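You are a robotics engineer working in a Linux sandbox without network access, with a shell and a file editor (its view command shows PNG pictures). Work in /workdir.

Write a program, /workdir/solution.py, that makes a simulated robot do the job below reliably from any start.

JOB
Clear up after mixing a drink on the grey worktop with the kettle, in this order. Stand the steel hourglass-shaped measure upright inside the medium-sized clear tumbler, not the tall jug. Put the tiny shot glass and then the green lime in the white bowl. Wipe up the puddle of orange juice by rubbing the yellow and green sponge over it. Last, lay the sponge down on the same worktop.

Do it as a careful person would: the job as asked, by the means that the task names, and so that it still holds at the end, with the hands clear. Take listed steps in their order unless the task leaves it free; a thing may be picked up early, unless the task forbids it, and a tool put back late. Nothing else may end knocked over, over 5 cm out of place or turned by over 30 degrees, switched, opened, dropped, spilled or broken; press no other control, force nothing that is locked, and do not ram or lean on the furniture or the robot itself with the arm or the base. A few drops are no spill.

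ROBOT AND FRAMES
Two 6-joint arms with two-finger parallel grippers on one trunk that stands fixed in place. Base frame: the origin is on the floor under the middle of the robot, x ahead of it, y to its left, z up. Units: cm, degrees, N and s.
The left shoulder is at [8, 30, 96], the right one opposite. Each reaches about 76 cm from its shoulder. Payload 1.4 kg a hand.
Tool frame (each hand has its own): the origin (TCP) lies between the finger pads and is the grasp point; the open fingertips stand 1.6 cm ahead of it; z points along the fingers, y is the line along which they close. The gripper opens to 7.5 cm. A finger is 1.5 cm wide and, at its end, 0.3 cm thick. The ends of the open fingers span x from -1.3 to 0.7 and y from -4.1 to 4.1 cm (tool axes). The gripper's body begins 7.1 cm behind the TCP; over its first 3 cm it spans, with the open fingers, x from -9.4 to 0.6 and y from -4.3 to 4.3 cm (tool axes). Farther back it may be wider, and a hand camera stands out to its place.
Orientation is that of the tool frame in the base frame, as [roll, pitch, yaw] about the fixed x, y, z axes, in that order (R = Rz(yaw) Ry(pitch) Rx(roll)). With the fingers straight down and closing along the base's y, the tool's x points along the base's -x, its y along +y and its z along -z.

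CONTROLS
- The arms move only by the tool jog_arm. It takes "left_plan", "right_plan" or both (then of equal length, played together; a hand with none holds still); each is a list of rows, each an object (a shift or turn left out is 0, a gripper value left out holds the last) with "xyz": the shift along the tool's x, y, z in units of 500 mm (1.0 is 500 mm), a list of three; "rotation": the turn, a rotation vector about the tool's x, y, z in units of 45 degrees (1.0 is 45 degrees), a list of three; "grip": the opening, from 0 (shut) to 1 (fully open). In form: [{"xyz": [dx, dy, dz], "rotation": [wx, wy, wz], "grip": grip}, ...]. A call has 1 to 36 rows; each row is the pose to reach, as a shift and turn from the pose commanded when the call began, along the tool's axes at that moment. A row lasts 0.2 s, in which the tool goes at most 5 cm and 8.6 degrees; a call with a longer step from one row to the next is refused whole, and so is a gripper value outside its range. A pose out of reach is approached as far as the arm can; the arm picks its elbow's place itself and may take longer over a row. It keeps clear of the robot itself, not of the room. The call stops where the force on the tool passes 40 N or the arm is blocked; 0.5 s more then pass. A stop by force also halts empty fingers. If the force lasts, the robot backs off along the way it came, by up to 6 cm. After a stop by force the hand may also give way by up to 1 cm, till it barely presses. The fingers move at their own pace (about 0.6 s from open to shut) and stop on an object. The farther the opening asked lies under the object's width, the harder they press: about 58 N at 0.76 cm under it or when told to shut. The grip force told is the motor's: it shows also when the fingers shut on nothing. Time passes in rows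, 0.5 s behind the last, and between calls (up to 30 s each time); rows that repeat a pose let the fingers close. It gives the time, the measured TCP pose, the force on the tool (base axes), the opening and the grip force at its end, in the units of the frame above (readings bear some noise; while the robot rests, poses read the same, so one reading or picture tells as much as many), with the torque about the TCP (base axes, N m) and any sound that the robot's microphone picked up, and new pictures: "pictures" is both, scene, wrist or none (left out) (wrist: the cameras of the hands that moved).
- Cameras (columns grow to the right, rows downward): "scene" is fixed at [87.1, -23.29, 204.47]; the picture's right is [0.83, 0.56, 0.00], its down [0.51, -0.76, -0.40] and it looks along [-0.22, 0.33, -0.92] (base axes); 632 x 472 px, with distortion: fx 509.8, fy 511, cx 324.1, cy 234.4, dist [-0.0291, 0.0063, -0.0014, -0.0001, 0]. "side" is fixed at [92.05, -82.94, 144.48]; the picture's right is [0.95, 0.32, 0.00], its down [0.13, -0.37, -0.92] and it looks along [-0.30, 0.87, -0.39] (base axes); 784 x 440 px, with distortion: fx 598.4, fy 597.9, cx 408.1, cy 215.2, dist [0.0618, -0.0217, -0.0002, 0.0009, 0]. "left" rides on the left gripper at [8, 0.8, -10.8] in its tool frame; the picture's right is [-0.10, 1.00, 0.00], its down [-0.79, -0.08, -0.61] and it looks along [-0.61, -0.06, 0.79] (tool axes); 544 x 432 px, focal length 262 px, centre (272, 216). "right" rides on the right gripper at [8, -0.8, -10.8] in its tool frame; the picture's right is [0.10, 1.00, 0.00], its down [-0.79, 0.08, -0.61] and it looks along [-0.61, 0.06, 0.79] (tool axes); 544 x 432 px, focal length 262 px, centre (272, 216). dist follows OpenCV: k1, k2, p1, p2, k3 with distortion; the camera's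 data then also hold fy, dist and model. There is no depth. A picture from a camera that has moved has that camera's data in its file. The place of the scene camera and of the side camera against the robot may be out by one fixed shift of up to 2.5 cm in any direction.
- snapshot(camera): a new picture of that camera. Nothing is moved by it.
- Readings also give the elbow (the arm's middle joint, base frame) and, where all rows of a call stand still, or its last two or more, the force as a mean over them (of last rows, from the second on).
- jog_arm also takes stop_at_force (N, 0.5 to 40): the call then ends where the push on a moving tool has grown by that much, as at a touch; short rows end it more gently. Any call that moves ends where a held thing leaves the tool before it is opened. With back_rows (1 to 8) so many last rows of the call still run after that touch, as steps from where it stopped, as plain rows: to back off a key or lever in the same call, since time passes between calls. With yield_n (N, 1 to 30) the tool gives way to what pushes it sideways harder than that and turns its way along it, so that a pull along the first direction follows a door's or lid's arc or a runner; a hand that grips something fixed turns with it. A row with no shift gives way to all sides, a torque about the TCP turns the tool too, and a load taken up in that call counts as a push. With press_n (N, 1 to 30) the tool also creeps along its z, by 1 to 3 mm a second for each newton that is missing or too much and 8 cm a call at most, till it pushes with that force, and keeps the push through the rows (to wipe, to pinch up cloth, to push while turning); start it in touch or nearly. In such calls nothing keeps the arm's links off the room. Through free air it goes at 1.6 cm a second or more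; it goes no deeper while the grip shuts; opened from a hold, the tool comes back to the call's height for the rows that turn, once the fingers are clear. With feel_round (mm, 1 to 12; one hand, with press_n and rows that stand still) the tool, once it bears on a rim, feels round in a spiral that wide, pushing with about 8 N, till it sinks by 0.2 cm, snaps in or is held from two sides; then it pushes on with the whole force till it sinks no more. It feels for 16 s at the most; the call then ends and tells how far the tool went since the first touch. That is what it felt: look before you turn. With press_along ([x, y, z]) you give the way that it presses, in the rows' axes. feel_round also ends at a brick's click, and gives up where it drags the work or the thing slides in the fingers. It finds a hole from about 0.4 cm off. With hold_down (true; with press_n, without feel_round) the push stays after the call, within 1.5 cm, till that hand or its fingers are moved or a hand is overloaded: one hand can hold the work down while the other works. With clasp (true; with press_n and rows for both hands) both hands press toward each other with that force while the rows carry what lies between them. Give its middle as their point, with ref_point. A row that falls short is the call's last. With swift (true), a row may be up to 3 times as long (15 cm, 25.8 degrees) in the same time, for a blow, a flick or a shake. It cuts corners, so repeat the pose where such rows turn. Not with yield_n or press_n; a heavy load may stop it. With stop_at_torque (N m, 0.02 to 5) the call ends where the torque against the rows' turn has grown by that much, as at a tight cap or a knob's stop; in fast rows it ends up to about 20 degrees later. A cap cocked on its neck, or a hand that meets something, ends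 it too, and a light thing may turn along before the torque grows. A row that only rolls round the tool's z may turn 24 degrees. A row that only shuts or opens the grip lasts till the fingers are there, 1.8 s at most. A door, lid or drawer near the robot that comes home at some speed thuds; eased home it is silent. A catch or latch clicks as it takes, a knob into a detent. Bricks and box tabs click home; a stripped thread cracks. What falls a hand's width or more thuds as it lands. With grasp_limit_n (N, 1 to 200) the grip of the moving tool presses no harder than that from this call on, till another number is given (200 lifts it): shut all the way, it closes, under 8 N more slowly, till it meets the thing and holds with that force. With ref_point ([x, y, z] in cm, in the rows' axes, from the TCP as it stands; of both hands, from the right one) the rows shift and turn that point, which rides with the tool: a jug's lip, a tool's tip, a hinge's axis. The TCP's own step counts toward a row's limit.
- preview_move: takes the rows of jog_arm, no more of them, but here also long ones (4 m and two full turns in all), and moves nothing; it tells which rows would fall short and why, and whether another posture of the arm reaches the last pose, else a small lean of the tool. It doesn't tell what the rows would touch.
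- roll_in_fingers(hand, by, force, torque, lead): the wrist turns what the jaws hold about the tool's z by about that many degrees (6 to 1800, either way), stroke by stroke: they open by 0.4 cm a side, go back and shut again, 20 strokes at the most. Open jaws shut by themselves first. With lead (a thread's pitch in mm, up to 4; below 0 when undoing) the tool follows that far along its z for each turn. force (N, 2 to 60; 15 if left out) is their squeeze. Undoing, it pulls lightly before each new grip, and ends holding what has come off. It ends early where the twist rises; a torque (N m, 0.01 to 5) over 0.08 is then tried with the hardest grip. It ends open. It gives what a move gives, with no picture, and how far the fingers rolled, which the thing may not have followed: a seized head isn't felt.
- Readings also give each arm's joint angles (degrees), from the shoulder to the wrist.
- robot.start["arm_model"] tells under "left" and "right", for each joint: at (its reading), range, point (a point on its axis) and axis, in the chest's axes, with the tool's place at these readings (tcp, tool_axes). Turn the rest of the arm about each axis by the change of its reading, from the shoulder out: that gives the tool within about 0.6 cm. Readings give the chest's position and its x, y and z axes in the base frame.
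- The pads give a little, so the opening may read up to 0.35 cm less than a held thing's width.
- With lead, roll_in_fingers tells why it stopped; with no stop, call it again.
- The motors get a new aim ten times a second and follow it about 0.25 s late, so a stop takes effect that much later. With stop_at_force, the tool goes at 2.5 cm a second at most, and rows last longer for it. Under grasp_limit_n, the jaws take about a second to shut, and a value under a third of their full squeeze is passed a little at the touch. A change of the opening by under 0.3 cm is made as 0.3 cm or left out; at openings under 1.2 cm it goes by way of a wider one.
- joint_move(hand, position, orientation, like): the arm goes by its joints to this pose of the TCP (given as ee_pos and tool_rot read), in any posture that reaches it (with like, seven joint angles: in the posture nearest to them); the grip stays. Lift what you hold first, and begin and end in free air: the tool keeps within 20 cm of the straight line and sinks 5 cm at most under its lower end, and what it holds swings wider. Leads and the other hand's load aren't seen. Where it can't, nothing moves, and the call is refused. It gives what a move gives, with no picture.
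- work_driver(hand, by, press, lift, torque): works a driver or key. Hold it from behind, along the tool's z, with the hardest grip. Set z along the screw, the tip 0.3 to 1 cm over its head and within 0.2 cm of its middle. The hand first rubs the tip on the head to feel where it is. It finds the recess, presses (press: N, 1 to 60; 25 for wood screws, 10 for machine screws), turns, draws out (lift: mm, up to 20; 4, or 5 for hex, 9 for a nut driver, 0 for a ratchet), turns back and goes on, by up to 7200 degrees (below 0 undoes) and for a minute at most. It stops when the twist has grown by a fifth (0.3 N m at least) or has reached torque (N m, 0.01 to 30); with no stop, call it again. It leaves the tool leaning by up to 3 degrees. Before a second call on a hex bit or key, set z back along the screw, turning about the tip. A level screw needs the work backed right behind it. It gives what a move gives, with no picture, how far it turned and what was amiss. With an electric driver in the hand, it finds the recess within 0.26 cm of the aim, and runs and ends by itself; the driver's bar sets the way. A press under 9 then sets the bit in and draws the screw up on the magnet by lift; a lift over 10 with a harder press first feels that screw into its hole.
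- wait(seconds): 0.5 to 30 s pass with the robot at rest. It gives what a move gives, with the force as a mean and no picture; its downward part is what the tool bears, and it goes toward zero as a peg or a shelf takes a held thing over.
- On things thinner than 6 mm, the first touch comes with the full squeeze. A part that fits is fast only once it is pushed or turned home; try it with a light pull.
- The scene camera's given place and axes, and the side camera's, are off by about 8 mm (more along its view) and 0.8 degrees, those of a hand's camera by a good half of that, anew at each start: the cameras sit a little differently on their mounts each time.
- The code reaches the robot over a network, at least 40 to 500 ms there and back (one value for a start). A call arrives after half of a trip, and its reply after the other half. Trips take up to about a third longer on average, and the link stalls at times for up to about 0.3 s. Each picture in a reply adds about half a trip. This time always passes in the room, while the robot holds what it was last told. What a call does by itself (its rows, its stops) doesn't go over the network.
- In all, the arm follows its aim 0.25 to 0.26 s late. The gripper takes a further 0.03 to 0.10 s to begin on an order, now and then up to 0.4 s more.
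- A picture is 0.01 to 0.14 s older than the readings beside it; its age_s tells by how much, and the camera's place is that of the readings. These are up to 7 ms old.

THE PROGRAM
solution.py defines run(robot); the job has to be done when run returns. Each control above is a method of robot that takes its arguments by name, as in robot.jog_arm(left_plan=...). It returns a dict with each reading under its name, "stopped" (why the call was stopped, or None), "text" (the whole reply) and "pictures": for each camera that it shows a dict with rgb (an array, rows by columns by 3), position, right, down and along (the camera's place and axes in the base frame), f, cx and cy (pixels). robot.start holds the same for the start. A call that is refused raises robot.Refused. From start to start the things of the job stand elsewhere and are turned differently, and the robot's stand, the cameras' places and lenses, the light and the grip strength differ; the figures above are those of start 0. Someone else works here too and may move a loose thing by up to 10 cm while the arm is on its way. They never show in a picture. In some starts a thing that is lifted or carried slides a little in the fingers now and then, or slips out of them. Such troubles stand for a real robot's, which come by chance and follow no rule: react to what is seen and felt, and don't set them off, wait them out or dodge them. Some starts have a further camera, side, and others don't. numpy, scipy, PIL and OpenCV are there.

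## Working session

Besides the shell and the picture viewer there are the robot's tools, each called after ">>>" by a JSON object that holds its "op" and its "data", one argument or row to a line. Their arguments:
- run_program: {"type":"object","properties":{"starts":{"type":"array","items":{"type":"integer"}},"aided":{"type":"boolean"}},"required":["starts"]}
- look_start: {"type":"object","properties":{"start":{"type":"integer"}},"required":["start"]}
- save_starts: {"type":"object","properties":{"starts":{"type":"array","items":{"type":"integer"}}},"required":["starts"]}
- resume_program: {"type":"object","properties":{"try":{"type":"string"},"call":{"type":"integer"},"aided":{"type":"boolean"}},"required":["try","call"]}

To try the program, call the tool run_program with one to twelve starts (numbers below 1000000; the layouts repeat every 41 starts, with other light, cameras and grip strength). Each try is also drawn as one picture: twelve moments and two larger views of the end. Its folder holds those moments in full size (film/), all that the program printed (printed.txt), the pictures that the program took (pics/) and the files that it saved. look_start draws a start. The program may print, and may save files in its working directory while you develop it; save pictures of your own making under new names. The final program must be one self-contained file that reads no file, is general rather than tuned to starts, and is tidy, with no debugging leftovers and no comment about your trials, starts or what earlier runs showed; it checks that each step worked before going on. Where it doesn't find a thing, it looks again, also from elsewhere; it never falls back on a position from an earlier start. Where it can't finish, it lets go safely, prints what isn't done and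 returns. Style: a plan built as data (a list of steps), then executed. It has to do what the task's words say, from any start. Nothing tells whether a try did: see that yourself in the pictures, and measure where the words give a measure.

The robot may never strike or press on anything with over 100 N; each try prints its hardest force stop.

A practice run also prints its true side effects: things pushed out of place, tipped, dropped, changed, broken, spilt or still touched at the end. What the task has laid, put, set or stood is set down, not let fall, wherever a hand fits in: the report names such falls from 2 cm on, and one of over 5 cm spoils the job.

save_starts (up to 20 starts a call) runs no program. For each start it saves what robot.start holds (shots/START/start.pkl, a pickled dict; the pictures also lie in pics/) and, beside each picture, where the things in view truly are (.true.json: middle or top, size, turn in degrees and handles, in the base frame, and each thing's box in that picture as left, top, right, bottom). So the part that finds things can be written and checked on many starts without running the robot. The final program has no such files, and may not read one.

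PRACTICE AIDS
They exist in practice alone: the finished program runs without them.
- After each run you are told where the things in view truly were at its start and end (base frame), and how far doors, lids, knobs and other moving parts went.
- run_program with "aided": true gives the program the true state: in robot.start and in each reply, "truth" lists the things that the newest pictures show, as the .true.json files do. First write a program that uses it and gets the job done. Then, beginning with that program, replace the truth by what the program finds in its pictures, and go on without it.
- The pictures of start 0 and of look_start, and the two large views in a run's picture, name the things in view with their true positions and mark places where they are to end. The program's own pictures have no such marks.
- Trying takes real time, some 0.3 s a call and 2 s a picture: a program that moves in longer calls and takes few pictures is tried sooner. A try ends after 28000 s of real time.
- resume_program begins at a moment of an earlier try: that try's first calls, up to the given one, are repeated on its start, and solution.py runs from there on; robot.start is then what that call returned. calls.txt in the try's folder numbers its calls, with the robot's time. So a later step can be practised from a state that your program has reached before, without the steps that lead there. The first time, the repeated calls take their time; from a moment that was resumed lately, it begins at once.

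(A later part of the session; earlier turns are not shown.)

```bash
cat /tmp/p1.txt /tmp/p2.txt | cut -c1-210
```

```text
0 mea l65/65 4 c2.4/0.5 [1s]| sho FAIL [35s]| lim r46/61 13 c1.2/-0.2 z4.5 [42s]| spo r50/50 4 [1s]|
1 mea l35/35 1 c4.2/0.6 [1s]| sho l45/45 3 c0.6/0.7 [24s]| lim l35/50 3 c1.1/0.6 z4.2 [1s]| spo l35/35 1 [1s]|
2 mea l40/40 2 c4.4/0.6 [1s]| sho r60/60 4 [8s]| lim r45/45 5 c1.1/0.4 s1.5/0.8 z4.2 [1s]| spo r30/30 2 [1s]|
3 mea l30/30 1 [1s]| sho r57/57 3 [27s]| lim r35/35 4 c1.8/0.2 z4.2 [3s]| spo r35/35 1 [0s]|
4 mea l35/35 1 c6.3/0.6 [1s]| sho l52/52 3 c2.2/0.4 [37s]| lim r50/50 3 c1.3/0.5 z4.2 [2s]| spo l40/40 1 [1s]|
5 mea l72/76 9 [1s]| sho r65/65 8 c0.5/1.5 [13s]| lim l50/65 12 c1.7/-0.2 s5.0/0.5 z5.4 [3s]| spo r45/45 2 [1s]|
6 mea l45/45 2 c6.3/0.6 [2s]| sho r40/40 1 [18s]| lim r45/45 4 c1.2/0.4 z4.2 [1s]| spo r35/35 1 [0s]|
7 mea l35/35 1 c4.8/0.6 [1s]| sho l45/49 7 c0.5/1.5 [47s]| lim l45/60 5 c1.2/0.3 z4.2 [2s]| spo r35/35 1 [0s]|
8 mea r68/72 6 [2s]| sho r55/55 2 [23s]| lim r20/35 5 c1.8/0.1 z4.2 [3s]| spo r35/35 1 [0s]|
9 mea l72/76 7 [1s]| sho r65/65 8 [47s]| lim l60/60 11 c1.8/-0.2 s12.1/0.7 z4.9 [7s]| spo l50/50 2 [1s]|
10 mea l40/40 2 c4.9/0.6 [1s]| sho l57/61 6 c1.8/0.3 [60s]| lim r45/45 4 c1.2/0.4 z4.2 [4s]| spo l50/50 2 [1s]|
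11 mea l50/50 3 c3.6/0.6 [2s]| sho r50/50 2 c3.0/0.5 [50s]| lim l40/55 5 c1.2/0.4 z4.2 [2s]| spo r35/35 1 [1s]|
12 mea l40/40 2 c3.1/0.6 [2s]| sho r55/55 2 [17s]| lim r30/30 3 c1.1/0.2 s2.2/0.7 z4.2 [2s]| spo l50/50 2 [1s]|
13 mea l65/65 5 c2.4/0.5 [2s]| sho r45/45 1 [12s]| lim r30/45 2 c1.1/0.6 z4.2 [1s]| spo r25/25 3 [1s]|
14 mea l45/45 2 c6.4/0.6 [1s]| sho l45/45 1 [51s]| lim l40/55 4 c1.2/0.5 z4.2 [2s]| spo l35/35 2 [1s]|
19 mea l63/63 4 c5.2/0.6 [2s]| sho r50/50 2 c3.0/0.6 [17s]| lim r30/45 3 c1.1/0.6 z4.2 [1s]| spo r35/35 1 [0s]|
20 mea l45/45 2 c4.5/0.6 [1s]| sho r50/50 1 [8s]| lim r40/25 2 c1.2/0.5 z4.2 [1s]| spo r40/40 2 [1s]|
22 mea l40/40 2 c6.3/0.6 [1s]| sho l52/52 3 c1.1/0.4 [19s]| lim r50/50 4 c1.1/0.5 z4.2 [2s]| spo r35/35 1 [0s]|
23 mea l63/63 3 c3.1/0.6 [1s]| sho r40/40 1 [43s]| lim r46/46 5 z4.2 [3s]| spo r30/30 3 [1s]|
24 mea l63/63 3 c3.1/0.6 [1s]| sho r55/55 2 [21s]| lim r30/30 4 c1.1/0.2 s2.3/0.7 z4.2 [3s]| spo r35/35 1 [0s]|
25 mea l45/45 2 c4.3/0.6 [1s]| sho r50/50 1 [21s]| lim r40/25 4 c1.2/0.5 z4.2 [3s]| spo r30/30 2 [1s]|
26 mea l50/50 3 c4.0/0.6 [2s]| sho r45/45 1 [17s]| lim r45/45 2 c1.2/0.5 z4.2 [1s]| spo r35/35 1 [1s]|
27 mea l55/55 3 c1.8/0.5 [1s]| sho r40/40 0 [18s]| lim r45/45 2 c1.2/0.5 z4.2 [1s]| spo r30/30 2 [1s]|
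28 mea l63/63 3 c3.1/0.6 [1s]| sho r40/40 1 [25s]| lim r45/45 3 c1.2/0.5 z4.2 [2s]| spo l45/45 1 [1s]|
29 mea l50/50 3 c5.7/0.6 [1s]| sho l50/50 2 c3.0/0.6 [45s]| lim l40/55 4 c1.2/0.4 z4.2 [2s]| spo r35/35 1 [0s]|
30 mea l65/65 4 c2.4/0.5 [1s]| sho r50/50 1 c3.0/0.6 [26s]| lim r35/50 5 c1.1/0.5 z4.2 [2s]| spo r35/35 2 [1s]|
31 mea l55/55 3 c2.2/0.5 [1s]| sho l45/45 2 [15s]| lim r45/45 3 c1.2/0.4 z4.2 [1s]| spo r35/35 1 [1s]|
32 mea l63/63 4 c3.1/0.6 [2s]| sho r45/45 1 [21s]| lim r30/45 3 c1.1/0.6 z4.2 [2s]| spo r35/35 1 [1s]|
33 mea l30/30 1 [1s]| sho l50/50 3 c1.8/0.4 [30s]| lim r50/50 4 c1.1/0.5 z4.2 [3s]| spo r35/35 2 [1s]|
34 mea l72/76 7 [2s]| sho r45/45 1 [33s]| lim r50/50 3 c1.3/0.5 z4.2 [2s]| spo r30/30 3 [1s]|
35 mea l65/65 4 c1.5/0.5 [2s]| sho r45/45 1 [23s]| lim r45/45 2 c1.2/0.5 z4.2 [1s]| spo r35/35 1 [1s]|
36 mea l55/55 3 c6.0/0.5 [2s]| sho r55/55 2 [44s]| lim r45/30 5 c1.2/0.2 s3.5/0.7 z4.2 [6s]| spo r35/35 1 [1s]|
37 mea l68/68 5 c1.8/0.5 [1s]| sho r52/48 2 [28s]| lim r40/55 3 c1.2/0.4 s4.9/0.7 z4.2 [2s]| spo r35/35 1 [1s]|
38 mea l40/40 2 c1.5/0.6 [2s]| sho l55/55 4 [38s]| lim r50/50 3 c1.3/0.5 z4.2 [3s]| spo r35/35 1 [1s]|
```

>>> {"op": "run_program", "data": {
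  "starts": [52,54,55,56,58,59,60,61,63,64,65,66]
}}

```text
start 52: the program ran to its end; ended at 292 s after 129 calls; force stops 0; side effects: none; picture: runs/026_start52/film.png
truly, at the start (base frame, cm): spirit measure middle [47.3, 26.7, 95.4], turned -105.0 degrees; tumbler top [65.3, 18.4, 92.5], turned -104.0 degrees; shot glass middle [51.1, 14.4, 94.0], turned 81.0 degrees; cereal bowl middle [59.0, -5.0, 94.4], turned 0.0 degrees; lime middle [37.4, 24.7, 93.4]; sponge middle [42.9, -9.8, 92.6]; left wet bar worktop top [65.8, 18.1, 91.0], turned -90.0 degrees; mug middle [48.0, 43.0, 95.7], turned -160.0 degrees; kettle switch middle [61.3, 35.3, 94.8], turned to 0.0 degrees (shut 0.0, open 14.0); top wet bar drawer middle [59.5, 23.8, 78.7], slid to 0.0 (shut 0.0, open 47.5); second wet bar drawer middle [59.5, 23.8, 64.1], slid to 0.0 (shut 0.0, open 47.5); whisky tumbler middle [65.3, 18.4, 95.4], turned -104.0 degrees; kettle base middle [71.0, 40.8, 92.1], turned -90.0 degrees; kettle middle [71.0, 37.7, 102.4], turned -90.0 degrees
truly, at the end (base frame, cm): spirit measure middle [65.5, 18.4, 96.9], turned -95.0 degrees; tumbler top [65.3, 18.4, 92.5], turned -104.0 degrees; shot glass middle [57.8, -6.6, 94.9], turned 83.0 degrees; cereal bowl middle [59.0, -5.0, 94.4], turned 0.0 degrees; lime middle [61.9, -4.3, 94.9]; sponge middle [44.0, -11.0, 92.6]; left wet bar worktop top [65.8, 18.1, 91.0], turned -90.0 degrees; mug middle [48.0, 43.0, 95.7], turned -160.0 degrees; kettle switch middle [61.3, 35.3, 94.8], turned to 0.0 degrees (shut 0.0, open 14.0); whisky tumbler middle [65.3, 18.4, 95.4], turned -104.0 degrees
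truly, parts that move: kettle switch turns from 0 (shut) to 14 (open) degrees: 0 at the start, 0 to 0 on the way, 0 at the end; top wet bar drawer slides from 0 (shut) to 475 (open) mm: 0 at the start, 0 to 0 on the way, 0 at the end; second wet bar drawer slides from 0 (shut) to 475 (open) mm: 0 at the start, 0 to 0 on the way, 0 at the end; kettle lid turns from 0 (shut) to 82 (open) degrees: -0 at the start, -0 to -0 on the way, -0 at the end

start 54: the program ran to its end; ended at 261 s after 124 calls; force stops 0; side effects: none; picture: runs/026_start54/film.png
truly, at the start (base frame, cm): spirit measure middle [44.8, 13.2, 95.4], turned 153.0 degrees; tumbler top [68.0, 2.0, 92.5], turned -157.0 degrees; shot glass middle [55.0, 4.3, 94.0], turned -5.0 degrees; cereal bowl middle [58.9, -21.1, 94.4], turned -101.0 degrees; lime middle [45.2, 1.1, 93.4]; sponge middle [43.6, -28.6, 92.6]; left wet bar worktop top [65.8, 3.1, 91.0], turned -90.0 degrees; mug middle [48.0, 28.0, 95.7], turned -160.0 degrees; kettle switch middle [61.3, 20.3, 94.8], turned to 0.0 degrees (shut 0.0, open 14.0); top wet bar drawer middle [59.5, 8.8, 78.7], slid to 0.0 (shut 0.0, open 47.5); kettle base middle [71.0, 25.8, 92.1], turned -90.0 degrees; second wet bar drawer middle [59.5, 8.8, 64.1], slid to 0.0 (shut 0.0, open 47.5); kettle middle [71.0, 22.7, 102.4], turned -90.0 degrees; whisky tumbler middle [68.0, 2.0, 95.4], turned -157.0 degrees
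truly, at the end (base frame, cm): spirit measure middle [68.1, 2.5, 96.9], turned 142.0 degrees; tumbler top [68.0, 2.0, 92.5], turned -157.0 degrees; shot glass middle [60.9, -21.4, 94.9], turned -28.0 degrees; cereal bowl middle [58.9, -21.1, 94.4], turned -101.0 degrees; lime middle [56.0, -21.0, 94.9]; sponge middle [44.3, -26.1, 92.6]; left wet bar worktop top [65.8, 3.1, 91.0], turned -90.0 degrees; mug middle [48.0, 28.0, 95.7], turned -160.0 degrees; kettle switch middle [61.3, 20.3, 94.8], turned to 0.0 degrees (shut 0.0, open 14.0); kettle lid middle [71.1, 25.5, 112.5], turned to -0.0 degrees (shut 0.0, open 82.0)
truly, parts that move: kettle switch turns from 0 (shut) to 14 (open) degrees: 0 at the start, 0 to 0 on the way, 0 at the end; top wet bar drawer slides from 0 (shut) to 475 (open) mm: 0 at the start, 0 to 0 on the way, 0 at the end; second wet bar drawer slides from 0 (shut) to 475 (open) mm: 0 at the start, 0 to 0 on the way, 0 at the end; kettle lid turns from 0 (shut) to 82 (open) degrees: -0 at the start, -0 to -0 on the way, -0 at the end

start 55: the program ran to its end; ended at 283 s after 126 calls; force stops 0; side effects: none; picture: runs/026_start55/film.png
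truly, at the start (base frame, cm): spirit measure middle [42.9, 28.4, 95.4], turned -26.0 degrees; tumbler top [57.3, 26.1, 92.5], turned -178.0 degrees; shot glass middle [55.8, 14.6, 94.0], turned -2.0 degrees; cereal bowl middle [57.6, -4.0, 94.4], turned 0.0 degrees; lime middle [38.9, 15.5, 93.4]; sponge middle [43.1, -8.3, 92.6]; left wet bar worktop top [65.8, 18.1, 91.0], turned -90.0 degrees; mug middle [48.0, 43.0, 95.7], turned -160.0 degrees; whisky tumbler middle [57.3, 26.1, 95.4], turned -178.0 degrees; kettle switch middle [61.3, 35.3, 94.8], turned to 0.0 degrees (shut 0.0, open 14.0); top wet bar drawer middle [59.5, 23.8, 78.7], slid to 0.0 (shut 0.0, open 47.5); second wet bar drawer middle [59.5, 23.8, 64.1], slid to 0.0 (shut 0.0, open 47.5); kettle base middle [71.0, 40.8, 92.1], turned -90.0 degrees; kettle middle [71.0, 37.7, 102.4], turned -90.0 degrees
truly, at the end (base frame, cm): spirit measure middle [57.3, 26.2, 96.9], turned -20.0 degrees; tumbler top [57.3, 26.1, 92.5], turned -178.0 degrees; shot glass middle [56.2, -2.7, 94.9], turned -1.0 degrees; cereal bowl middle [57.6, -4.0, 94.4], turned 0.0 degrees; lime middle [59.7, -5.9, 94.6]; sponge middle [43.2, -10.7, 92.6]; left wet bar worktop top [65.8, 18.1, 91.0], turned -90.0 degrees; mug middle [48.0, 43.0, 95.7], turned -160.0 degrees; whisky tumbler middle [57.3, 26.1, 95.4], turned -178.0 degrees; kettle switch middle [61.3, 35.3, 94.8], turned to 0.0 degrees (shut 0.0, open 14.0)
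truly, parts that move: kettle switch turns from 0 (shut) to 14 (open) degrees: 0 at the start, 0 to 0 on the way, 0 at the end; top wet bar drawer slides from 0 (shut) to 475 (open) mm: 0 at the start, 0 to 0 on the way, 0 at the end; second wet bar drawer slides from 0 (shut) to 475 (open) mm: 0 at the start, 0 to 0 on the way, 0 at the end; kettle lid turns from 0 (shut) to 82 (open) degrees: -0 at the start, -0 to -0 on the way, -0 at the end

start 56: the program ran to its end; ended at 274 s after 124 calls; force stops 0; side effects: none; picture: runs/026_start56/film.png
truly, at the start (base frame, cm): spirit measure middle [46.7, 18.3, 95.4], turned 8.0 degrees; tumbler top [58.2, 10.1, 92.5], turned 111.0 degrees; shot glass middle [55.9, 0.4, 94.0], turned -72.0 degrees; cereal bowl middle [59.0, -15.0, 94.4], turned 0.0 degrees; lime middle [44.5, 8.3, 93.4]; sponge middle [42.1, -26.9, 92.6]; left wet bar worktop top [65.8, 8.1, 91.0], turned -90.0 degrees; mug middle [48.0, 33.0, 95.7], turned -160.0 degrees; kettle switch middle [61.3, 25.3, 94.8], turned to 0.0 degrees (shut 0.0, open 14.0); whisky tumbler middle [58.2, 10.1, 95.4], turned 111.0 degrees; top wet bar drawer middle [59.5, 13.8, 78.7], slid to 0.0 (shut 0.0, open 47.5); second wet bar drawer middle [59.5, 13.8, 64.1], slid to 0.0 (shut 0.0, open 47.5); kettle base middle [71.0, 30.8, 92.1], turned -90.0 degrees; kettle middle [71.0, 27.7, 102.4], turned -90.0 degrees
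truly, at the end (base frame, cm): spirit measure middle [58.2, 10.2, 96.9], turned 15.0 degrees; tumbler top [58.2, 10.1, 92.5], turned 112.0 degrees; shot glass middle [57.6, -15.1, 94.9], turned -104.0 degrees; cereal bowl middle [59.7, -15.3, 94.4], turned 4.0 degrees; lime middle [62.1, -16.1, 94.4]; sponge middle [44.3, -20.8, 92.6]; left wet bar worktop top [65.8, 8.1, 91.0], turned -90.0 degrees; mug middle [48.0, 33.0, 95.7], turned -160.0 degrees; kettle switch middle [61.3, 25.3, 94.8], turned to 0.0 degrees (shut 0.0, open 14.0); whisky tumbler middle [58.2, 10.1, 95.4], turned 112.0 degrees; kettle lid middle [71.1, 30.5, 112.5], turned to -0.0 degrees (shut 0.0, open 82.0)
truly, parts that move: kettle switch turns from 0 (shut) to 14 (open) degrees: 0 at the start, 0 to 0 on the way, 0 at the end; top wet bar drawer slides from 0 (shut) to 475 (open) mm: 0 at the start, 0 to 0 on the way, 0 at the end; second wet bar drawer slides from 0 (shut) to 475 (open) mm: 0 at the start, 0 to 0 on the way, 0 at the end; kettle lid turns from 0 (shut) to 82 (open) degrees: -0 at the start, -0 to -0 on the way, -0 at the end

start 58: the program ran to its end; ended at 293 s after 137 calls; force stops 0; side effects: none; picture: runs/026_start58/film.png
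truly, at the start (base frame, cm): spirit measure middle [53.5, -0.3, 95.4], turned 2.0 degrees; tumbler top [62.8, 4.6, 92.5], turned 137.0 degrees; shot glass middle [54.5, -7.2, 94.0], turned -5.0 degrees; cereal bowl middle [59.0, -20.0, 94.4], turned 0.0 degrees; lime middle [45.1, -0.5, 93.4]; sponge middle [42.4, -30.9, 92.6]; left wet bar worktop top [65.8, 3.1, 91.0], turned -90.0 degrees; mug middle [48.0, 28.0, 95.7], turned -160.0 degrees; kettle switch middle [61.3, 20.3, 94.8], turned to 0.0 degrees (shut 0.0, open 14.0); top wet bar drawer middle [59.5, 8.8, 78.7], slid to 0.0 (shut 0.0, open 47.5); whisky tumbler middle [62.8, 4.6, 95.4], turned 137.0 degrees; second wet bar drawer middle [59.5, 8.8, 64.1], slid to 0.0 (shut 0.0, open 47.5); kettle base middle [71.0, 25.8, 92.1], turned -90.0 degrees; kettle middle [71.0, 22.7, 102.4], turned -90.0 degrees
truly, at the end (base frame, cm): spirit measure middle [63.3, 4.9, 96.9], turned -9.0 degrees; tumbler top [62.9, 4.6, 92.5], turned 138.0 degrees; shot glass middle [56.3, -19.7, 95.1], turned -39.0 degrees; cereal bowl middle [59.0, -20.0, 94.4], turned 0.0 degrees; lime middle [61.2, -21.0, 94.7]; sponge middle [44.0, -26.0, 92.6]; left wet bar worktop top [65.8, 3.1, 91.0], turned -90.0 degrees; mug middle [48.0, 28.0, 95.7], turned -160.0 degrees; kettle switch middle [61.3, 20.3, 94.8], turned to 0.0 degrees (shut 0.0, open 14.0); kettle lid middle [71.1, 25.5, 112.5], turned to -0.0 degrees (shut 0.0, open 82.0)
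truly, parts that move: kettle switch turns from 0 (shut) to 14 (open) degrees: 0 at the start, 0 to 0 on the way, 0 at the end; top wet bar drawer slides from 0 (shut) to 475 (open) mm: 0 at the start, 0 to 0 on the way, 0 at the end; second wet bar drawer slides from 0 (shut) to 475 (open) mm: 0 at the start, 0 to 0 on the way, 0 at the end; kettle lid turns from 0 (shut) to 82 (open) degrees: -0 at the start, -0 to -0 on the way, -0 at the end
put the shot glass in the bowl: the shot glass is not where it was

start 59: the program ran to its end; ended at 296 s after 122 calls; force stops 0; side effects: none; picture: runs/026_start59/film.png
truly, at the start (base frame, cm): spirit measure middle [55.9, 23.5, 95.4], turned 1.0 degrees; tumbler top [64.8, 9.9, 92.5], turned -24.0 degrees; shot glass middle [65.8, -0.7, 94.0], turned 50.0 degrees; cereal bowl middle [69.0, -15.0, 94.4], turned 0.0 degrees; lime middle [50.0, 6.8, 93.4]; sponge middle [54.5, -17.0, 92.6]; left wet bar worktop top [75.8, 8.1, 91.0], turned -90.0 degrees; mug middle [58.0, 33.0, 95.7], turned -160.0 degrees; kettle switch middle [71.3, 25.3, 94.8], turned to 0.0 degrees (shut 0.0, open 14.0); whisky tumbler middle [64.8, 9.9, 95.4], turned -24.0 degrees; top wet bar drawer middle [69.5, 13.8, 78.7], slid to 0.0 (shut 0.0, open 47.5); kettle base middle [81.0, 30.8, 92.1], turned -90.0 degrees; second wet bar drawer middle [69.5, 13.8, 64.1], slid to 0.0 (shut 0.0, open 47.5); kettle middle [81.0, 27.7, 102.4], turned -90.0 degrees
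truly, at the end (base frame, cm): spirit measure middle [64.6, 9.8, 96.9], turned -11.0 degrees; tumbler top [64.8, 9.9, 92.5], turned -24.0 degrees; shot glass middle [67.9, -16.4, 94.9], turned 59.0 degrees; cereal bowl middle [69.2, -14.9, 94.4], turned 0.0 degrees; lime middle [71.4, -13.3, 94.6]; sponge middle [54.1, -21.5, 92.6]; left wet bar worktop top [75.8, 8.1, 91.0], turned -90.0 degrees; mug middle [58.0, 33.0, 95.7], turned -160.0 degrees
truly, parts that move: kettle switch turns from 0 (shut) to 14 (open) degrees: 0 at the start, 0 to 0 on the way, 0 at the end; top wet bar drawer slides from 0 (shut) to 475 (open) mm: 0 at the start, 0 to 0 on the way, 0 at the end; second wet bar drawer slides from 0 (shut) to 475 (open) mm: 0 at the start, 0 to 0 on the way, 0 at the end; kettle lid turns from 0 (shut) to 82 (open) degrees: -0 at the start, -0 to -0 on the way, -0 at the end

start 60: the program ran to its end; ended at 320 s after 127 calls; force stops 0; side effects: none; picture: runs/026_start60/film.png
truly, at the start (base frame, cm): spirit measure middle [39.0, 23.0, 95.4], turned -103.0 degrees; tumbler top [67.5, 4.6, 92.5], turned -177.0 degrees; shot glass middle [56.9, 7.2, 94.0], turned -31.0 degrees; cereal bowl middle [59.0, -15.0, 94.4], turned 0.0 degrees; lime middle [43.2, 3.6, 93.4]; sponge middle [40.8, -19.4, 92.6]; left wet bar worktop top [65.8, 8.1, 91.0], turned -90.0 degrees; mug middle [48.0, 33.0, 95.7], turned -160.0 degrees; kettle switch middle [61.3, 25.3, 94.8], turned to 0.0 degrees (shut 0.0, open 14.0); top wet bar drawer middle [59.5, 13.8, 78.7], slid to 0.0 (shut 0.0, open 47.5); kettle base middle [71.0, 30.8, 92.1], turned -90.0 degrees; kettle middle [71.0, 27.7, 102.4], turned -90.0 degrees
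truly, at the end (base frame, cm): spirit measure middle [68.1, 4.9, 96.9], turned -126.0 degrees; tumbler top [67.8, 4.7, 92.5], turned -176.0 degrees; shot glass middle [60.9, -14.7, 94.9], turned -91.0 degrees; cereal bowl middle [59.0, -15.0, 94.4], turned 0.0 degrees; lime middle [56.2, -14.8, 94.6]; sponge middle [43.6, -20.7, 92.6]; left wet bar worktop top [65.8, 8.1, 91.0], turned -90.0 degrees; mug middle [48.0, 33.0, 95.7], turned -160.0 degrees; kettle switch middle [61.3, 25.3, 94.8], turned to 0.0 degrees (shut 0.0, open 14.0); kettle lid middle [71.1, 30.5, 112.5], turned to -0.0 degrees (shut 0.0, open 82.0)
truly, parts that move: kettle switch turns from 0 (shut) to 14 (open) degrees: 0 at the start, 0 to 0 on the way, 0 at the end; top wet bar drawer slides from 0 (shut) to 475 (open) mm: 0 at the start, 0 to 0 on the way, 0 at the end; kettle lid turns from 0 (shut) to 82 (open) degrees: -0 at the start, -0 to -0 on the way, -0 at the end; second wet bar drawer slides from 0 (shut) to 475 (open) mm: 0 at the start, 0 to 0 on the way, 0 at the end

start 61: the program ran to its end; ended at 277 s after 123 calls; force stops 0; side effects: snack bowl was pushed out of place; shot is still touched; sponge was laid on the spill, not wiped over it; picture: runs/026_start61/film.png
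truly, at the start (base frame, cm): spirit measure middle [41.6, 21.9, 95.4], turned 102.0 degrees; tumbler top [57.4, 15.0, 92.5], turned -6.0 degrees; shot glass middle [58.3, 3.7, 94.0], turned -72.0 degrees; cereal bowl middle [57.7, -13.7, 94.4], turned 89.0 degrees; lime middle [47.3, 6.9, 93.4]; sponge middle [40.1, -26.9, 92.6]; left wet bar worktop top [65.8, 8.1, 91.0], turned -90.0 degrees; mug middle [48.0, 33.0, 95.7], turned -160.0 degrees; whisky tumbler middle [57.4, 15.0, 95.4], turned -6.0 degrees; kettle switch middle [61.3, 25.3, 94.8], turned to 0.0 degrees (shut 0.0, open 14.0); top wet bar drawer middle [59.5, 13.8, 78.7], slid to 0.0 (shut 0.0, open 47.5); second wet bar drawer middle [59.5, 13.8, 64.1], slid to 0.0 (shut 0.0, open 47.5); kettle base middle [71.0, 30.8, 92.1], turned -90.0 degrees; kettle middle [71.0, 27.7, 102.4], turned -90.0 degrees
truly, at the end (base frame, cm): spirit measure middle [57.5, 15.0, 96.9], turned 104.0 degrees; tumbler top [57.4, 15.0, 92.5], turned -6.0 degrees; shot glass middle [43.9, 19.5, 94.4], turned -54.0 degrees; cereal bowl middle [58.7, -28.7, 94.4], turned 105.0 degrees; lime middle [48.1, 5.8, 93.3]; sponge middle [41.1, -25.5, 92.6]; left wet bar worktop top [65.8, 8.1, 91.0], turned -90.0 degrees; whisky tumbler middle [57.4, 15.0, 95.4], turned -6.0 degrees; mug middle [48.0, 33.0, 95.7], turned -160.0 degrees; kettle switch middle [61.3, 25.3, 94.8], turned to 0.0 degrees (shut 0.0, open 14.0); kettle middle [71.0, 27.7, 102.4], turned -90.0 degrees; kettle base middle [71.0, 30.8, 92.1], turned -90.0 degrees; kettle lid middle [71.1, 30.5, 112.5], turned to -0.0 degrees (shut 0.0, open 82.0); bar spoon middle [75.0, -3.0, 91.4], turned 0.0 degrees
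truly, parts that move: kettle switch turns from 0 (shut) to 14 (open) degrees: 0 at the start, 0 to 0 on the way, 0 at the end; top wet bar drawer slides from 0 (shut) to 475 (open) mm: 0 at the start, 0 to 0 on the way, 0 at the end; second wet bar drawer slides from 0 (shut) to 475 (open) mm: 0 at the start, 0 to 0 on the way, 0 at the end; kettle lid turns from 0 (shut) to 82 (open) degrees: -0 at the start, -0 to -0 on the way, -0 at the end
put the shot glass in the bowl: the bowl is not where it was
put the shot glass in the bowl: the bowl is not where it was
put the shot glass in the bowl: the shot glass cannot be brought to the worktop
put the shot glass in the bowl: the right arm was stopped: stopped in row 5 (right hand): the arm was blocked; the commanded pose is now the measured one
put the shot glass in the bowl: the right arm was stopped: stopped in row 6 (right hand): the arm was blocked; the commanded pose is now the measured one
put the shot glass in the bowl: the right arm was stopped: stopped in row 6 (right hand): the arm was blocked; the commanded pose is now the measured one
put the shot glass in the bowl: the right arm was stopped: stopped in row 5 (right hand): the arm was blocked; the commanded pose is now the measured one
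put the shot glass in the bowl: the right arm was stopped: stopped in row 6 (right hand): the arm was blocked; the commanded pose is now the measured one
put the shot glass in the bowl: the right arm was stopped: stopped in row 6 (right hand): the arm was blocked; the commanded pose is now the measured one
put the shot glass in the bowl: the right arm was stopped: stopped in row 6 (right hand): the arm was blocked; the commanded pose is now the measured one
The right hand stays where it is: the right arm was stopped: stopped in row 6 (right hand): the arm was blocked; the commanded pose is now the measured one
Not done: put the shot glass in the bowl
Not done: put the lime in the bowl
Not done: wipe up the puddle
Not done: lay the sponge on the worktop

start 63: the program ran to its end; ended at 301 s after 127 calls; force stops 0; side effects: none; picture: runs/026_start63/film.png
truly, at the start (base frame, cm): spirit measure middle [39.0, 27.0, 95.4], turned -117.0 degrees; tumbler top [56.4, 25.1, 92.5], turned -69.0 degrees; shot glass middle [67.3, 16.8, 94.0], turned -141.0 degrees; cereal bowl middle [60.4, -4.7, 94.4], turned 105.0 degrees; lime middle [53.0, 12.5, 93.4]; sponge middle [43.5, -15.7, 92.6]; left wet bar worktop top [65.8, 18.1, 91.0], turned -90.0 degrees; mug middle [48.0, 43.0, 95.7], turned -160.0 degrees; whisky tumbler middle [56.4, 25.1, 95.4], turned -69.0 degrees; kettle switch middle [61.3, 35.3, 94.8], turned to 0.0 degrees (shut 0.0, open 14.0); top wet bar drawer middle [59.5, 23.8, 78.7], slid to 0.0 (shut 0.0, open 47.5); second wet bar drawer middle [59.5, 23.8, 64.1], slid to 0.0 (shut 0.0, open 47.5); kettle base middle [71.0, 40.8, 92.1], turned -90.0 degrees; kettle middle [71.0, 37.7, 102.4], turned -90.0 degrees
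truly, at the end (base frame, cm): spirit measure middle [58.1, 25.5, 96.9], turned -93.0 degrees; tumbler top [57.7, 25.6, 92.5], turned -61.0 degrees; shot glass middle [62.4, -5.2, 94.9], turned -155.0 degrees; cereal bowl middle [60.4, -4.7, 94.4], turned 105.0 degrees; lime middle [57.7, -4.5, 94.5]; sponge middle [44.0, -10.5, 92.6]; left wet bar worktop top [65.8, 18.1, 91.0], turned -90.0 degrees; mug middle [48.0, 43.0, 95.7], turned -160.0 degrees; whisky tumbler middle [57.7, 25.6, 95.4], turned -61.0 degrees; kettle switch middle [61.3, 35.3, 94.8], turned to 0.0 degrees (shut 0.0, open 14.0); kettle lid middle [71.1, 40.5, 112.5], turned to -0.0 degrees (shut 0.0, open 82.0)
truly, parts that move: kettle switch turns from 0 (shut) to 14 (open) degrees: 0 at the start, 0 to 0 on the way, 0 at the end; top wet bar drawer slides from 0 (shut) to 475 (open) mm: 0 at the start, 0 to 0 on the way, 0 at the end; second wet bar drawer slides from 0 (shut) to 475 (open) mm: 0 at the start, 0 to 0 on the way, 0 at the end; kettle lid turns from 0 (shut) to 82 (open) degrees: -0 at the start, -0 to -0 on the way, -0 at the end

start 64: the program ran to its end; ended at 313 s after 129 calls; force stops 0; side effects: none; picture: runs/026_start64/film.png
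truly, at the start (base frame, cm): spirit measure middle [56.2, 16.1, 95.4], turned -92.0 degrees; tumbler top [64.2, 7.0, 92.5], turned -92.0 degrees; shot glass middle [54.2, 2.2, 94.0], turned -151.0 degrees; cereal bowl middle [59.0, -15.0, 94.4], turned 0.0 degrees; lime middle [45.2, 7.5, 93.4]; sponge middle [43.4, -22.2, 92.6]; left wet bar worktop top [65.8, 8.1, 91.0], turned -90.0 degrees; mug middle [48.0, 33.0, 95.7], turned -160.0 degrees; kettle switch middle [61.3, 25.3, 94.8], turned to 0.0 degrees (shut 0.0, open 14.0); top wet bar drawer middle [59.5, 13.8, 78.7], slid to 0.0 (shut 0.0, open 47.5); whisky tumbler middle [64.2, 7.0, 95.4], turned -92.0 degrees; second wet bar drawer middle [59.5, 13.8, 64.1], slid to 0.0 (shut 0.0, open 47.5); kettle base middle [71.0, 30.8, 92.1], turned -90.0 degrees; kettle middle [71.0, 27.7, 102.4], turned -90.0 degrees
truly, at the end (base frame, cm): spirit measure middle [64.2, 7.0, 96.9], turned -96.0 degrees; tumbler top [64.2, 7.0, 92.5], turned -92.0 degrees; shot glass middle [57.2, -15.1, 94.8], turned -160.0 degrees; cereal bowl middle [59.0, -15.0, 94.4], turned 0.0 degrees; lime middle [61.6, -13.5, 94.9]; sponge middle [44.1, -20.8, 92.6]; left wet bar worktop top [65.8, 8.1, 91.0], turned -90.0 degrees; mug middle [48.0, 33.0, 95.7], turned -160.0 degrees; kettle switch middle [61.3, 25.3, 94.8], turned to 0.0 degrees (shut 0.0, open 14.0); kettle lid middle [71.1, 30.5, 112.5], turned to -0.0 degrees (shut 0.0, open 82.0)
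truly, parts that move: kettle switch turns from 0 (shut) to 14 (open) degrees: 0 at the start, 0 to 0 on the way, 0 at the end; top wet bar drawer slides from 0 (shut) to 475 (open) mm: 0 at the start, 0 to 0 on the way, 0 at the end; second wet bar drawer slides from 0 (shut) to 475 (open) mm: 0 at the start, 0 to 0 on the way, 0 at the end; kettle lid turns from 0 (shut) to 82 (open) degrees: -0 at the start, -0 to -0 on the way, -0 at the end

start 65: the program ran to its end; ended at 263 s after 127 calls; force stops 0; side effects: none; picture: runs/026_start65/film.png
truly, at the start (base frame, cm): spirit measure middle [46.2, 22.7, 95.4], turned 171.0 degrees; tumbler top [68.3, 18.3, 92.5], turned -155.0 degrees; shot glass middle [53.0, 15.1, 94.0], turned 2.0 degrees; cereal bowl middle [59.6, -6.5, 94.4], turned 87.0 degrees; lime middle [37.7, 14.4, 93.4]; sponge middle [43.4, -11.0, 92.6]; left wet bar worktop top [65.8, 18.1, 91.0], turned -90.0 degrees; mug middle [48.0, 43.0, 95.7], turned -160.0 degrees; top wet bar drawer middle [59.5, 23.8, 78.7], slid to 0.0 (shut 0.0, open 47.5); kettle switch middle [61.3, 35.3, 94.8], turned to 0.0 degrees (shut 0.0, open 14.0); second wet bar drawer middle [59.5, 23.8, 64.1], slid to 0.0 (shut 0.0, open 47.5); whisky tumbler middle [68.3, 18.3, 95.4], turned -155.0 degrees; kettle base middle [71.0, 40.8, 92.1], turned -90.0 degrees; kettle middle [71.0, 37.7, 102.4], turned -90.0 degrees
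truly, at the end (base frame, cm): spirit measure middle [68.2, 18.0, 96.9], turned 175.0 degrees; tumbler top [68.3, 18.3, 92.5], turned -155.0 degrees; shot glass middle [61.1, -5.1, 94.9], turned 3.0 degrees; cereal bowl middle [59.6, -6.5, 94.4], turned 87.0 degrees; lime middle [58.1, -8.7, 94.9]; sponge middle [44.0, -11.0, 92.6]; left wet bar worktop top [65.8, 18.1, 91.0], turned -90.0 degrees; mug middle [48.0, 43.0, 95.7], turned -160.0 degrees; kettle switch middle [61.3, 35.3, 94.8], turned to 0.0 degrees (shut 0.0, open 14.0)
truly, parts that move: top wet bar drawer slides from 0 (shut) to 475 (open) mm: 0 at the start, 0 to 0 on the way, 0 at the end; kettle switch turns from 0 (shut) to 14 (open) degrees: 0 at the start, 0 to 0 on the way, 0 at the end; second wet bar drawer slides from 0 (shut) to 475 (open) mm: 0 at the start, 0 to 0 on the way, 0 at the end; kettle lid turns from 0 (shut) to 82 (open) degrees: -0 at the start, -0 to -0 on the way, -0 at the end

start 66: the program ran to its end; ended at 369 s after 177 calls; force stops 0; side effects: sponge was laid on the spill, not wiped over it; picture: runs/026_start66/film.png
truly, at the start (base frame, cm): spirit measure middle [39.2, 22.4, 95.4], turned -113.0 degrees; tumbler top [56.0, 16.4, 92.5], turned 0.0 degrees; shot glass middle [57.3, 4.6, 94.0], turned 91.0 degrees; cereal bowl middle [59.9, -15.5, 94.4], turned -96.0 degrees; lime middle [46.4, 4.6, 93.4]; sponge middle [43.7, -26.8, 92.6]; left wet bar worktop top [65.8, 8.1, 91.0], turned -90.0 degrees; mug middle [48.0, 33.0, 95.7], turned -160.0 degrees; whisky tumbler middle [56.0, 16.4, 95.4], turned 0.0 degrees; kettle switch middle [61.3, 25.3, 94.8], turned to 0.0 degrees (shut 0.0, open 14.0); top wet bar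 drawer middle [59.5, 13.8, 78.7], slid to 0.0 (shut 0.0, open 47.5); kettle base middle [71.0, 30.8, 92.1], turned -90.0 degrees; kettle middle [71.0, 27.7, 102.4], turned -90.0 degrees
truly, at the end (base frame, cm): spirit measure middle [39.0, 23.1, 95.4], turned -104.0 degrees; tumbler top [56.0, 16.4, 92.5], turned 0.0 degrees; shot glass middle [57.3, 4.6, 94.0], turned 91.0 degrees; cereal bowl middle [59.9, -15.5, 94.4], turned -96.0 degrees; lime middle [46.4, 4.6, 93.4]; sponge middle [43.7, -26.8, 92.6]; left wet bar worktop top [65.8, 8.1, 91.0], turned -90.0 degrees; mug middle [48.0, 33.0, 95.7], turned -160.0 degrees; whisky tumbler middle [56.0, 16.4, 95.4], turned 0.0 degrees; kettle switch middle [61.3, 25.3, 94.8], turned to 0.0 degrees (shut 0.0, open 14.0); kettle lid middle [71.1, 30.5, 112.5], turned to -0.0 degrees (shut 0.0, open 82.0)
truly, parts that move: kettle switch turns from 0 (shut) to 14 (open) degrees: 0 at the start, 0 to 0 on the way, 0 at the end; top wet bar drawer slides from 0 (shut) to 475 (open) mm: 0 at the start, 0 to 0 on the way, 0 at the end; kettle lid turns from 0 (shut) to 82 (open) degrees: -0 at the start, -0 to -0 on the way, -0 at the end; second wet bar drawer slides from 0 (shut) to 475 (open) mm: 0 at the start, 0 to 0 on the way, 0 at the end
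stand the measure in the tumbler: the fingers did not close on the measure
stand the measure in the tumbler: the fingers did not close on the measure
stand the measure in the tumbler: the fingers did not close on the measure
stand the measure in the tumbler: the fingers did not close on the measure
stand the measure in the tumbler: the fingers did not close on the measure
stand the measure in the tumbler: the fingers did not close on the measure
stand the measure in the tumbler: the fingers did not close on the measure
stand the measure in the tumbler: the fingers did not close on the measure
stand the measure in the tumbler: the fingers did not close on the measure
stand the measure in the tumbler: the fingers did not close on the measure
Not done: stand the measure in the tumbler
Not done: put the shot glass in the bowl
Not done: put the lime in the bowl
Not done: wipe up the puddle
Not done: lay the sponge on the worktop
```

```bash
cd /workdir; sed 's/pud[0-9-]* //; s/wor[0-9-]* //' runs/026_start66/log.txt | cut -c1-200 | head -52
```

```text
  1 t3 l to [25.6 37.7 90.4] L0 err [-0.8 0.7 -1.6] mm [0.1 -0.1 0.1] F [3.9 0.2 0.9] gap 7.5 
  2 t6 l to [25.6 37.8 104.0] L7 err [0.2 -0.7 2.8] mm [0.3 0.2 -0.1] F [-0.1 -0.8 -2.5] gap 7.5 
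  3 t9 l to [27.6 30.0 111.5] L48 err [-0.8 -1.0 0.3] mm [-0.3 -0.3 -0.4] F [1.5 1.6 2.8] gap 7.5 
  4 t12 r to [26.5 -24.5 90.4] L0 err [-0.3 1.3 -0.2] mm [-0.0 -0.0 0.1] F [3.2 -0.1 0.1] gap 7.5 
  5 t15 r to [26.4 -24.3 104.0] L8 err [-0.4 -1.4 -0.3] mm [0.0 0.1 -0.2] F [1.0 0.3 -0.9] gap 7.5 
  6 t18 r to [27.6 -30.0 111.4] L48 err [-1.2 -1.9 -0.0] mm [-0.4 -0.2 -0.4] F [0.8 0.5 3.1] gap 7.5 
  #1 scene  wor>[35.7 46.3 91.0]
  #2 scene FIND ['puddle', 'lime', 'sponge', 'bowl', 'kettle', 'mug', 'tumbler', 'shot glass', 'measure'] -> pud[44.2 -5.9 91.0] lim[44.8 4.5 91.0] spo[42.1 -27.1 91.0] bow[58.2 -15.7 91.0] ket[69.4 3
== tour left
  8 t23 l to [30.6 16.0 109.9] L29 err [0.3 -4.1 -2.5] mm [0.5 0.3 0.2] F [-0.7 1.6 -3.2] gap 7.5 
  #3 left lim72 spo58 bow83 mea37 tum68 sho44  J[-1.3 -0.7 -0.7 -0.3 0.0 -0.4] wor>[36.3 45.9 91.0] pud>[45.2 -5.5 91.0] lim>[45.8 4.7 91.0] spo>[43.2 -26.5 91.0] bow>[59.0 -15.3 91.0] tum>[55.3 16.3 
 10 t28 l to [35.6 4.9 111.2] L39 err [1.8 3.2 -0.6] mm [-0.0 -0.0 -0.0] F [-2.4 3.2 -4.3] gap 7.5 
  #4 left lim70 spo63 bow82 tum74 sho57  J[-1.0 -0.8 -0.8 -0.3 0.0 -0.2]
 12 t34 l to [27.0 29.9 111.7] L49 err [-3.2 0.9 0.5] mm [0.3 -0.3 -0.0] F [-0.6 -1.6 2.2] gap 7.5 
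== tour right
 13 t37 r to [28.0 -12.1 109.9] L30 err [1.7 3.1 -1.1] mm [0.3 0.6 0.2] F [-2.2 -1.7 -3.1] gap 7.5 
  #5 right lim72 spo71 bow78 mea45 tum71 sho53  J[1.3 2.5 -1.0 -0.4 0.0 0.1] spo>[43.7 -26.6 91.0] bow>[59.5 -15.3 91.0] sho>[57.2 4.8 91.0]
 15 t42 r to [32.1 -0.8 111.1] L37 err [-0.6 0.1 3.6] mm [0.1 -0.2 0.3] F [-0.8 -2.8 -2.5] gap 7.5 
  #6 right lim73 bow79 mea66 tum77 sho61  J[1.1 2.4 -1.1 -0.3 0.1 -0.0]
 17 t48 r to [27.2 -29.9 111.0] L48 err [-2.6 -0.8 -1.4] mm [-0.3 -0.4 -0.2] F [0.6 1.7 2.2] gap 7.5 
== survey
  #7 scene lim75 spo73 bow66 mea79 tum86 sho74  mea>[42.9 24.2 91.0]
== take measure 
 19 t53 l to [40.8 23.9 104.9] L45 err [1.4 0.5 -1.7] mm [-0.3 0.3 0.0] F [-2.3 1.4 -2.5] gap 6.41 
  #8 scene lim75 spo73 bow65 mea52 tum86 sho74 
  #9 left lim59 mea-5 tum66 sho43  J[-1.1 -0.8 -0.6 -0.1 0.0 -0.2]
 22 t59 l to [23.1 27.0 104.8] L45 err [-1.8 0.1 1.8] mm [-0.3 -0.0 -0.0] F [2.3 1.5 2.3] gap 6.41 
  #10 scene lim75 spo73 bow64 mea80 tum86 sho74 
  #11 left lim70 bow87 mea-25 tum50 sho51  J[-1.6 -0.8 -0.5 -0.1 0.1 -0.2] P[0.0 -0.1 0.1 -0.4 -0.5 -0.3]
 25 t64 l to [40.9 23.9 104.8] L45 err [2.0 2.4 -1.9] mm [0.4 0.1 0.2] F [-2.9 0.1 -2.1] gap 6.41 
 26 t66 l to [42.2 24.0 102.0] L45 err [-0.7 0.8 -1.6] mm [0.0 0.4 0.1] F [0.3 -1.7 2.0] gap 6.41 
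  #12 left mea14 tum58 sho46  J[-1.5 -0.8 -0.4 -0.1 0.1 -0.2]
 28 t69 l to [42.9 24.2 98.8] L45 err [0.4 -0.4 -0.5] mm [0.1 0.1 -0.0] F [-0.4 -0.7 2.0] gap 6.41 
 29 grip 35 {'grip': 0.0} gaps 0.0 7.5 0.0 0.1 
!! TROUBLE the fingers did not close on the measure
== recover 
 30 grip  {} gaps 0.0 7.5 0.0 0.1 
 31 t76 l to [41.0 23.9 104.7] L45 err [-0.0 -1.6 1.9] mm [-0.1 -0.3 -0.1] F [-0.3 1.1 -2.2] gap 0.0 
 32 t78 l to [41.0 23.7 107.0] L46 err [0.9 -0.6 0.1] mm [-0.0 -0.3 0.0] F [-3.1 1.4 -2.1] gap 0.0 
== survey
 33 t80 l to [27.3 29.8 111.8] L50 err [-0.7 1.0 2.4] mm [0.1 -0.2 -0.0] F [1.1 -2.3 1.8] gap 0.0 
  #13 scene lim75 spo73 bow64 mea81 tum86 sho74  pud>[45.7 -5.5 91.0] mea>[42.7 25.0 91.0]
== take measure 
 35 t85 l to [40.7 24.3 104.9] L45 err [-1.9 -1.2 -2.4] mm [-0.2 0.4 -0.1] F [-3.1 2.0 -2.2] gap 6.33 
  #14 scene lim75 spo73 bow62 mea44 tum86 sho74 
  #15 left mea10 tum79 sho49  J[-1.5 -0.8 -0.4 -0.2 0.1 -0.2]
 38 t91 l to [22.6 27.3 104.6] L45 err [-0.5 0.9 -0.9] mm [-0.4 -0.5 -0.3] F [1.8 1.6 2.1] gap 6.33 
  #16 scene lim75 spo73 bow61 mea81 tum86 sho74 
  #17 left lim69 mea-14 tum52 sho48  J[-1.6 -0.8 -0.4 -0.2 0.1 -0.2]
 41 t97 l to [40.4 24.3 104.6] L44 err [-0.2 -1.3 -5.0] mm [0.4 0.4 0.0] F [-3.0 0.7 -2.9] gap 6.33 
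 42 t98 l to [42.0 24.7 102.0] L44 err [1.8 2.1 -1.4] mm [0.2 0.6 0.4] F [-0.3 -0.5 1.6] gap 6.33 
  #18 left mea20 tum73 sho49  J[-1.7 -0.8 -0.4 -0.3 0.1 -0.2]
```

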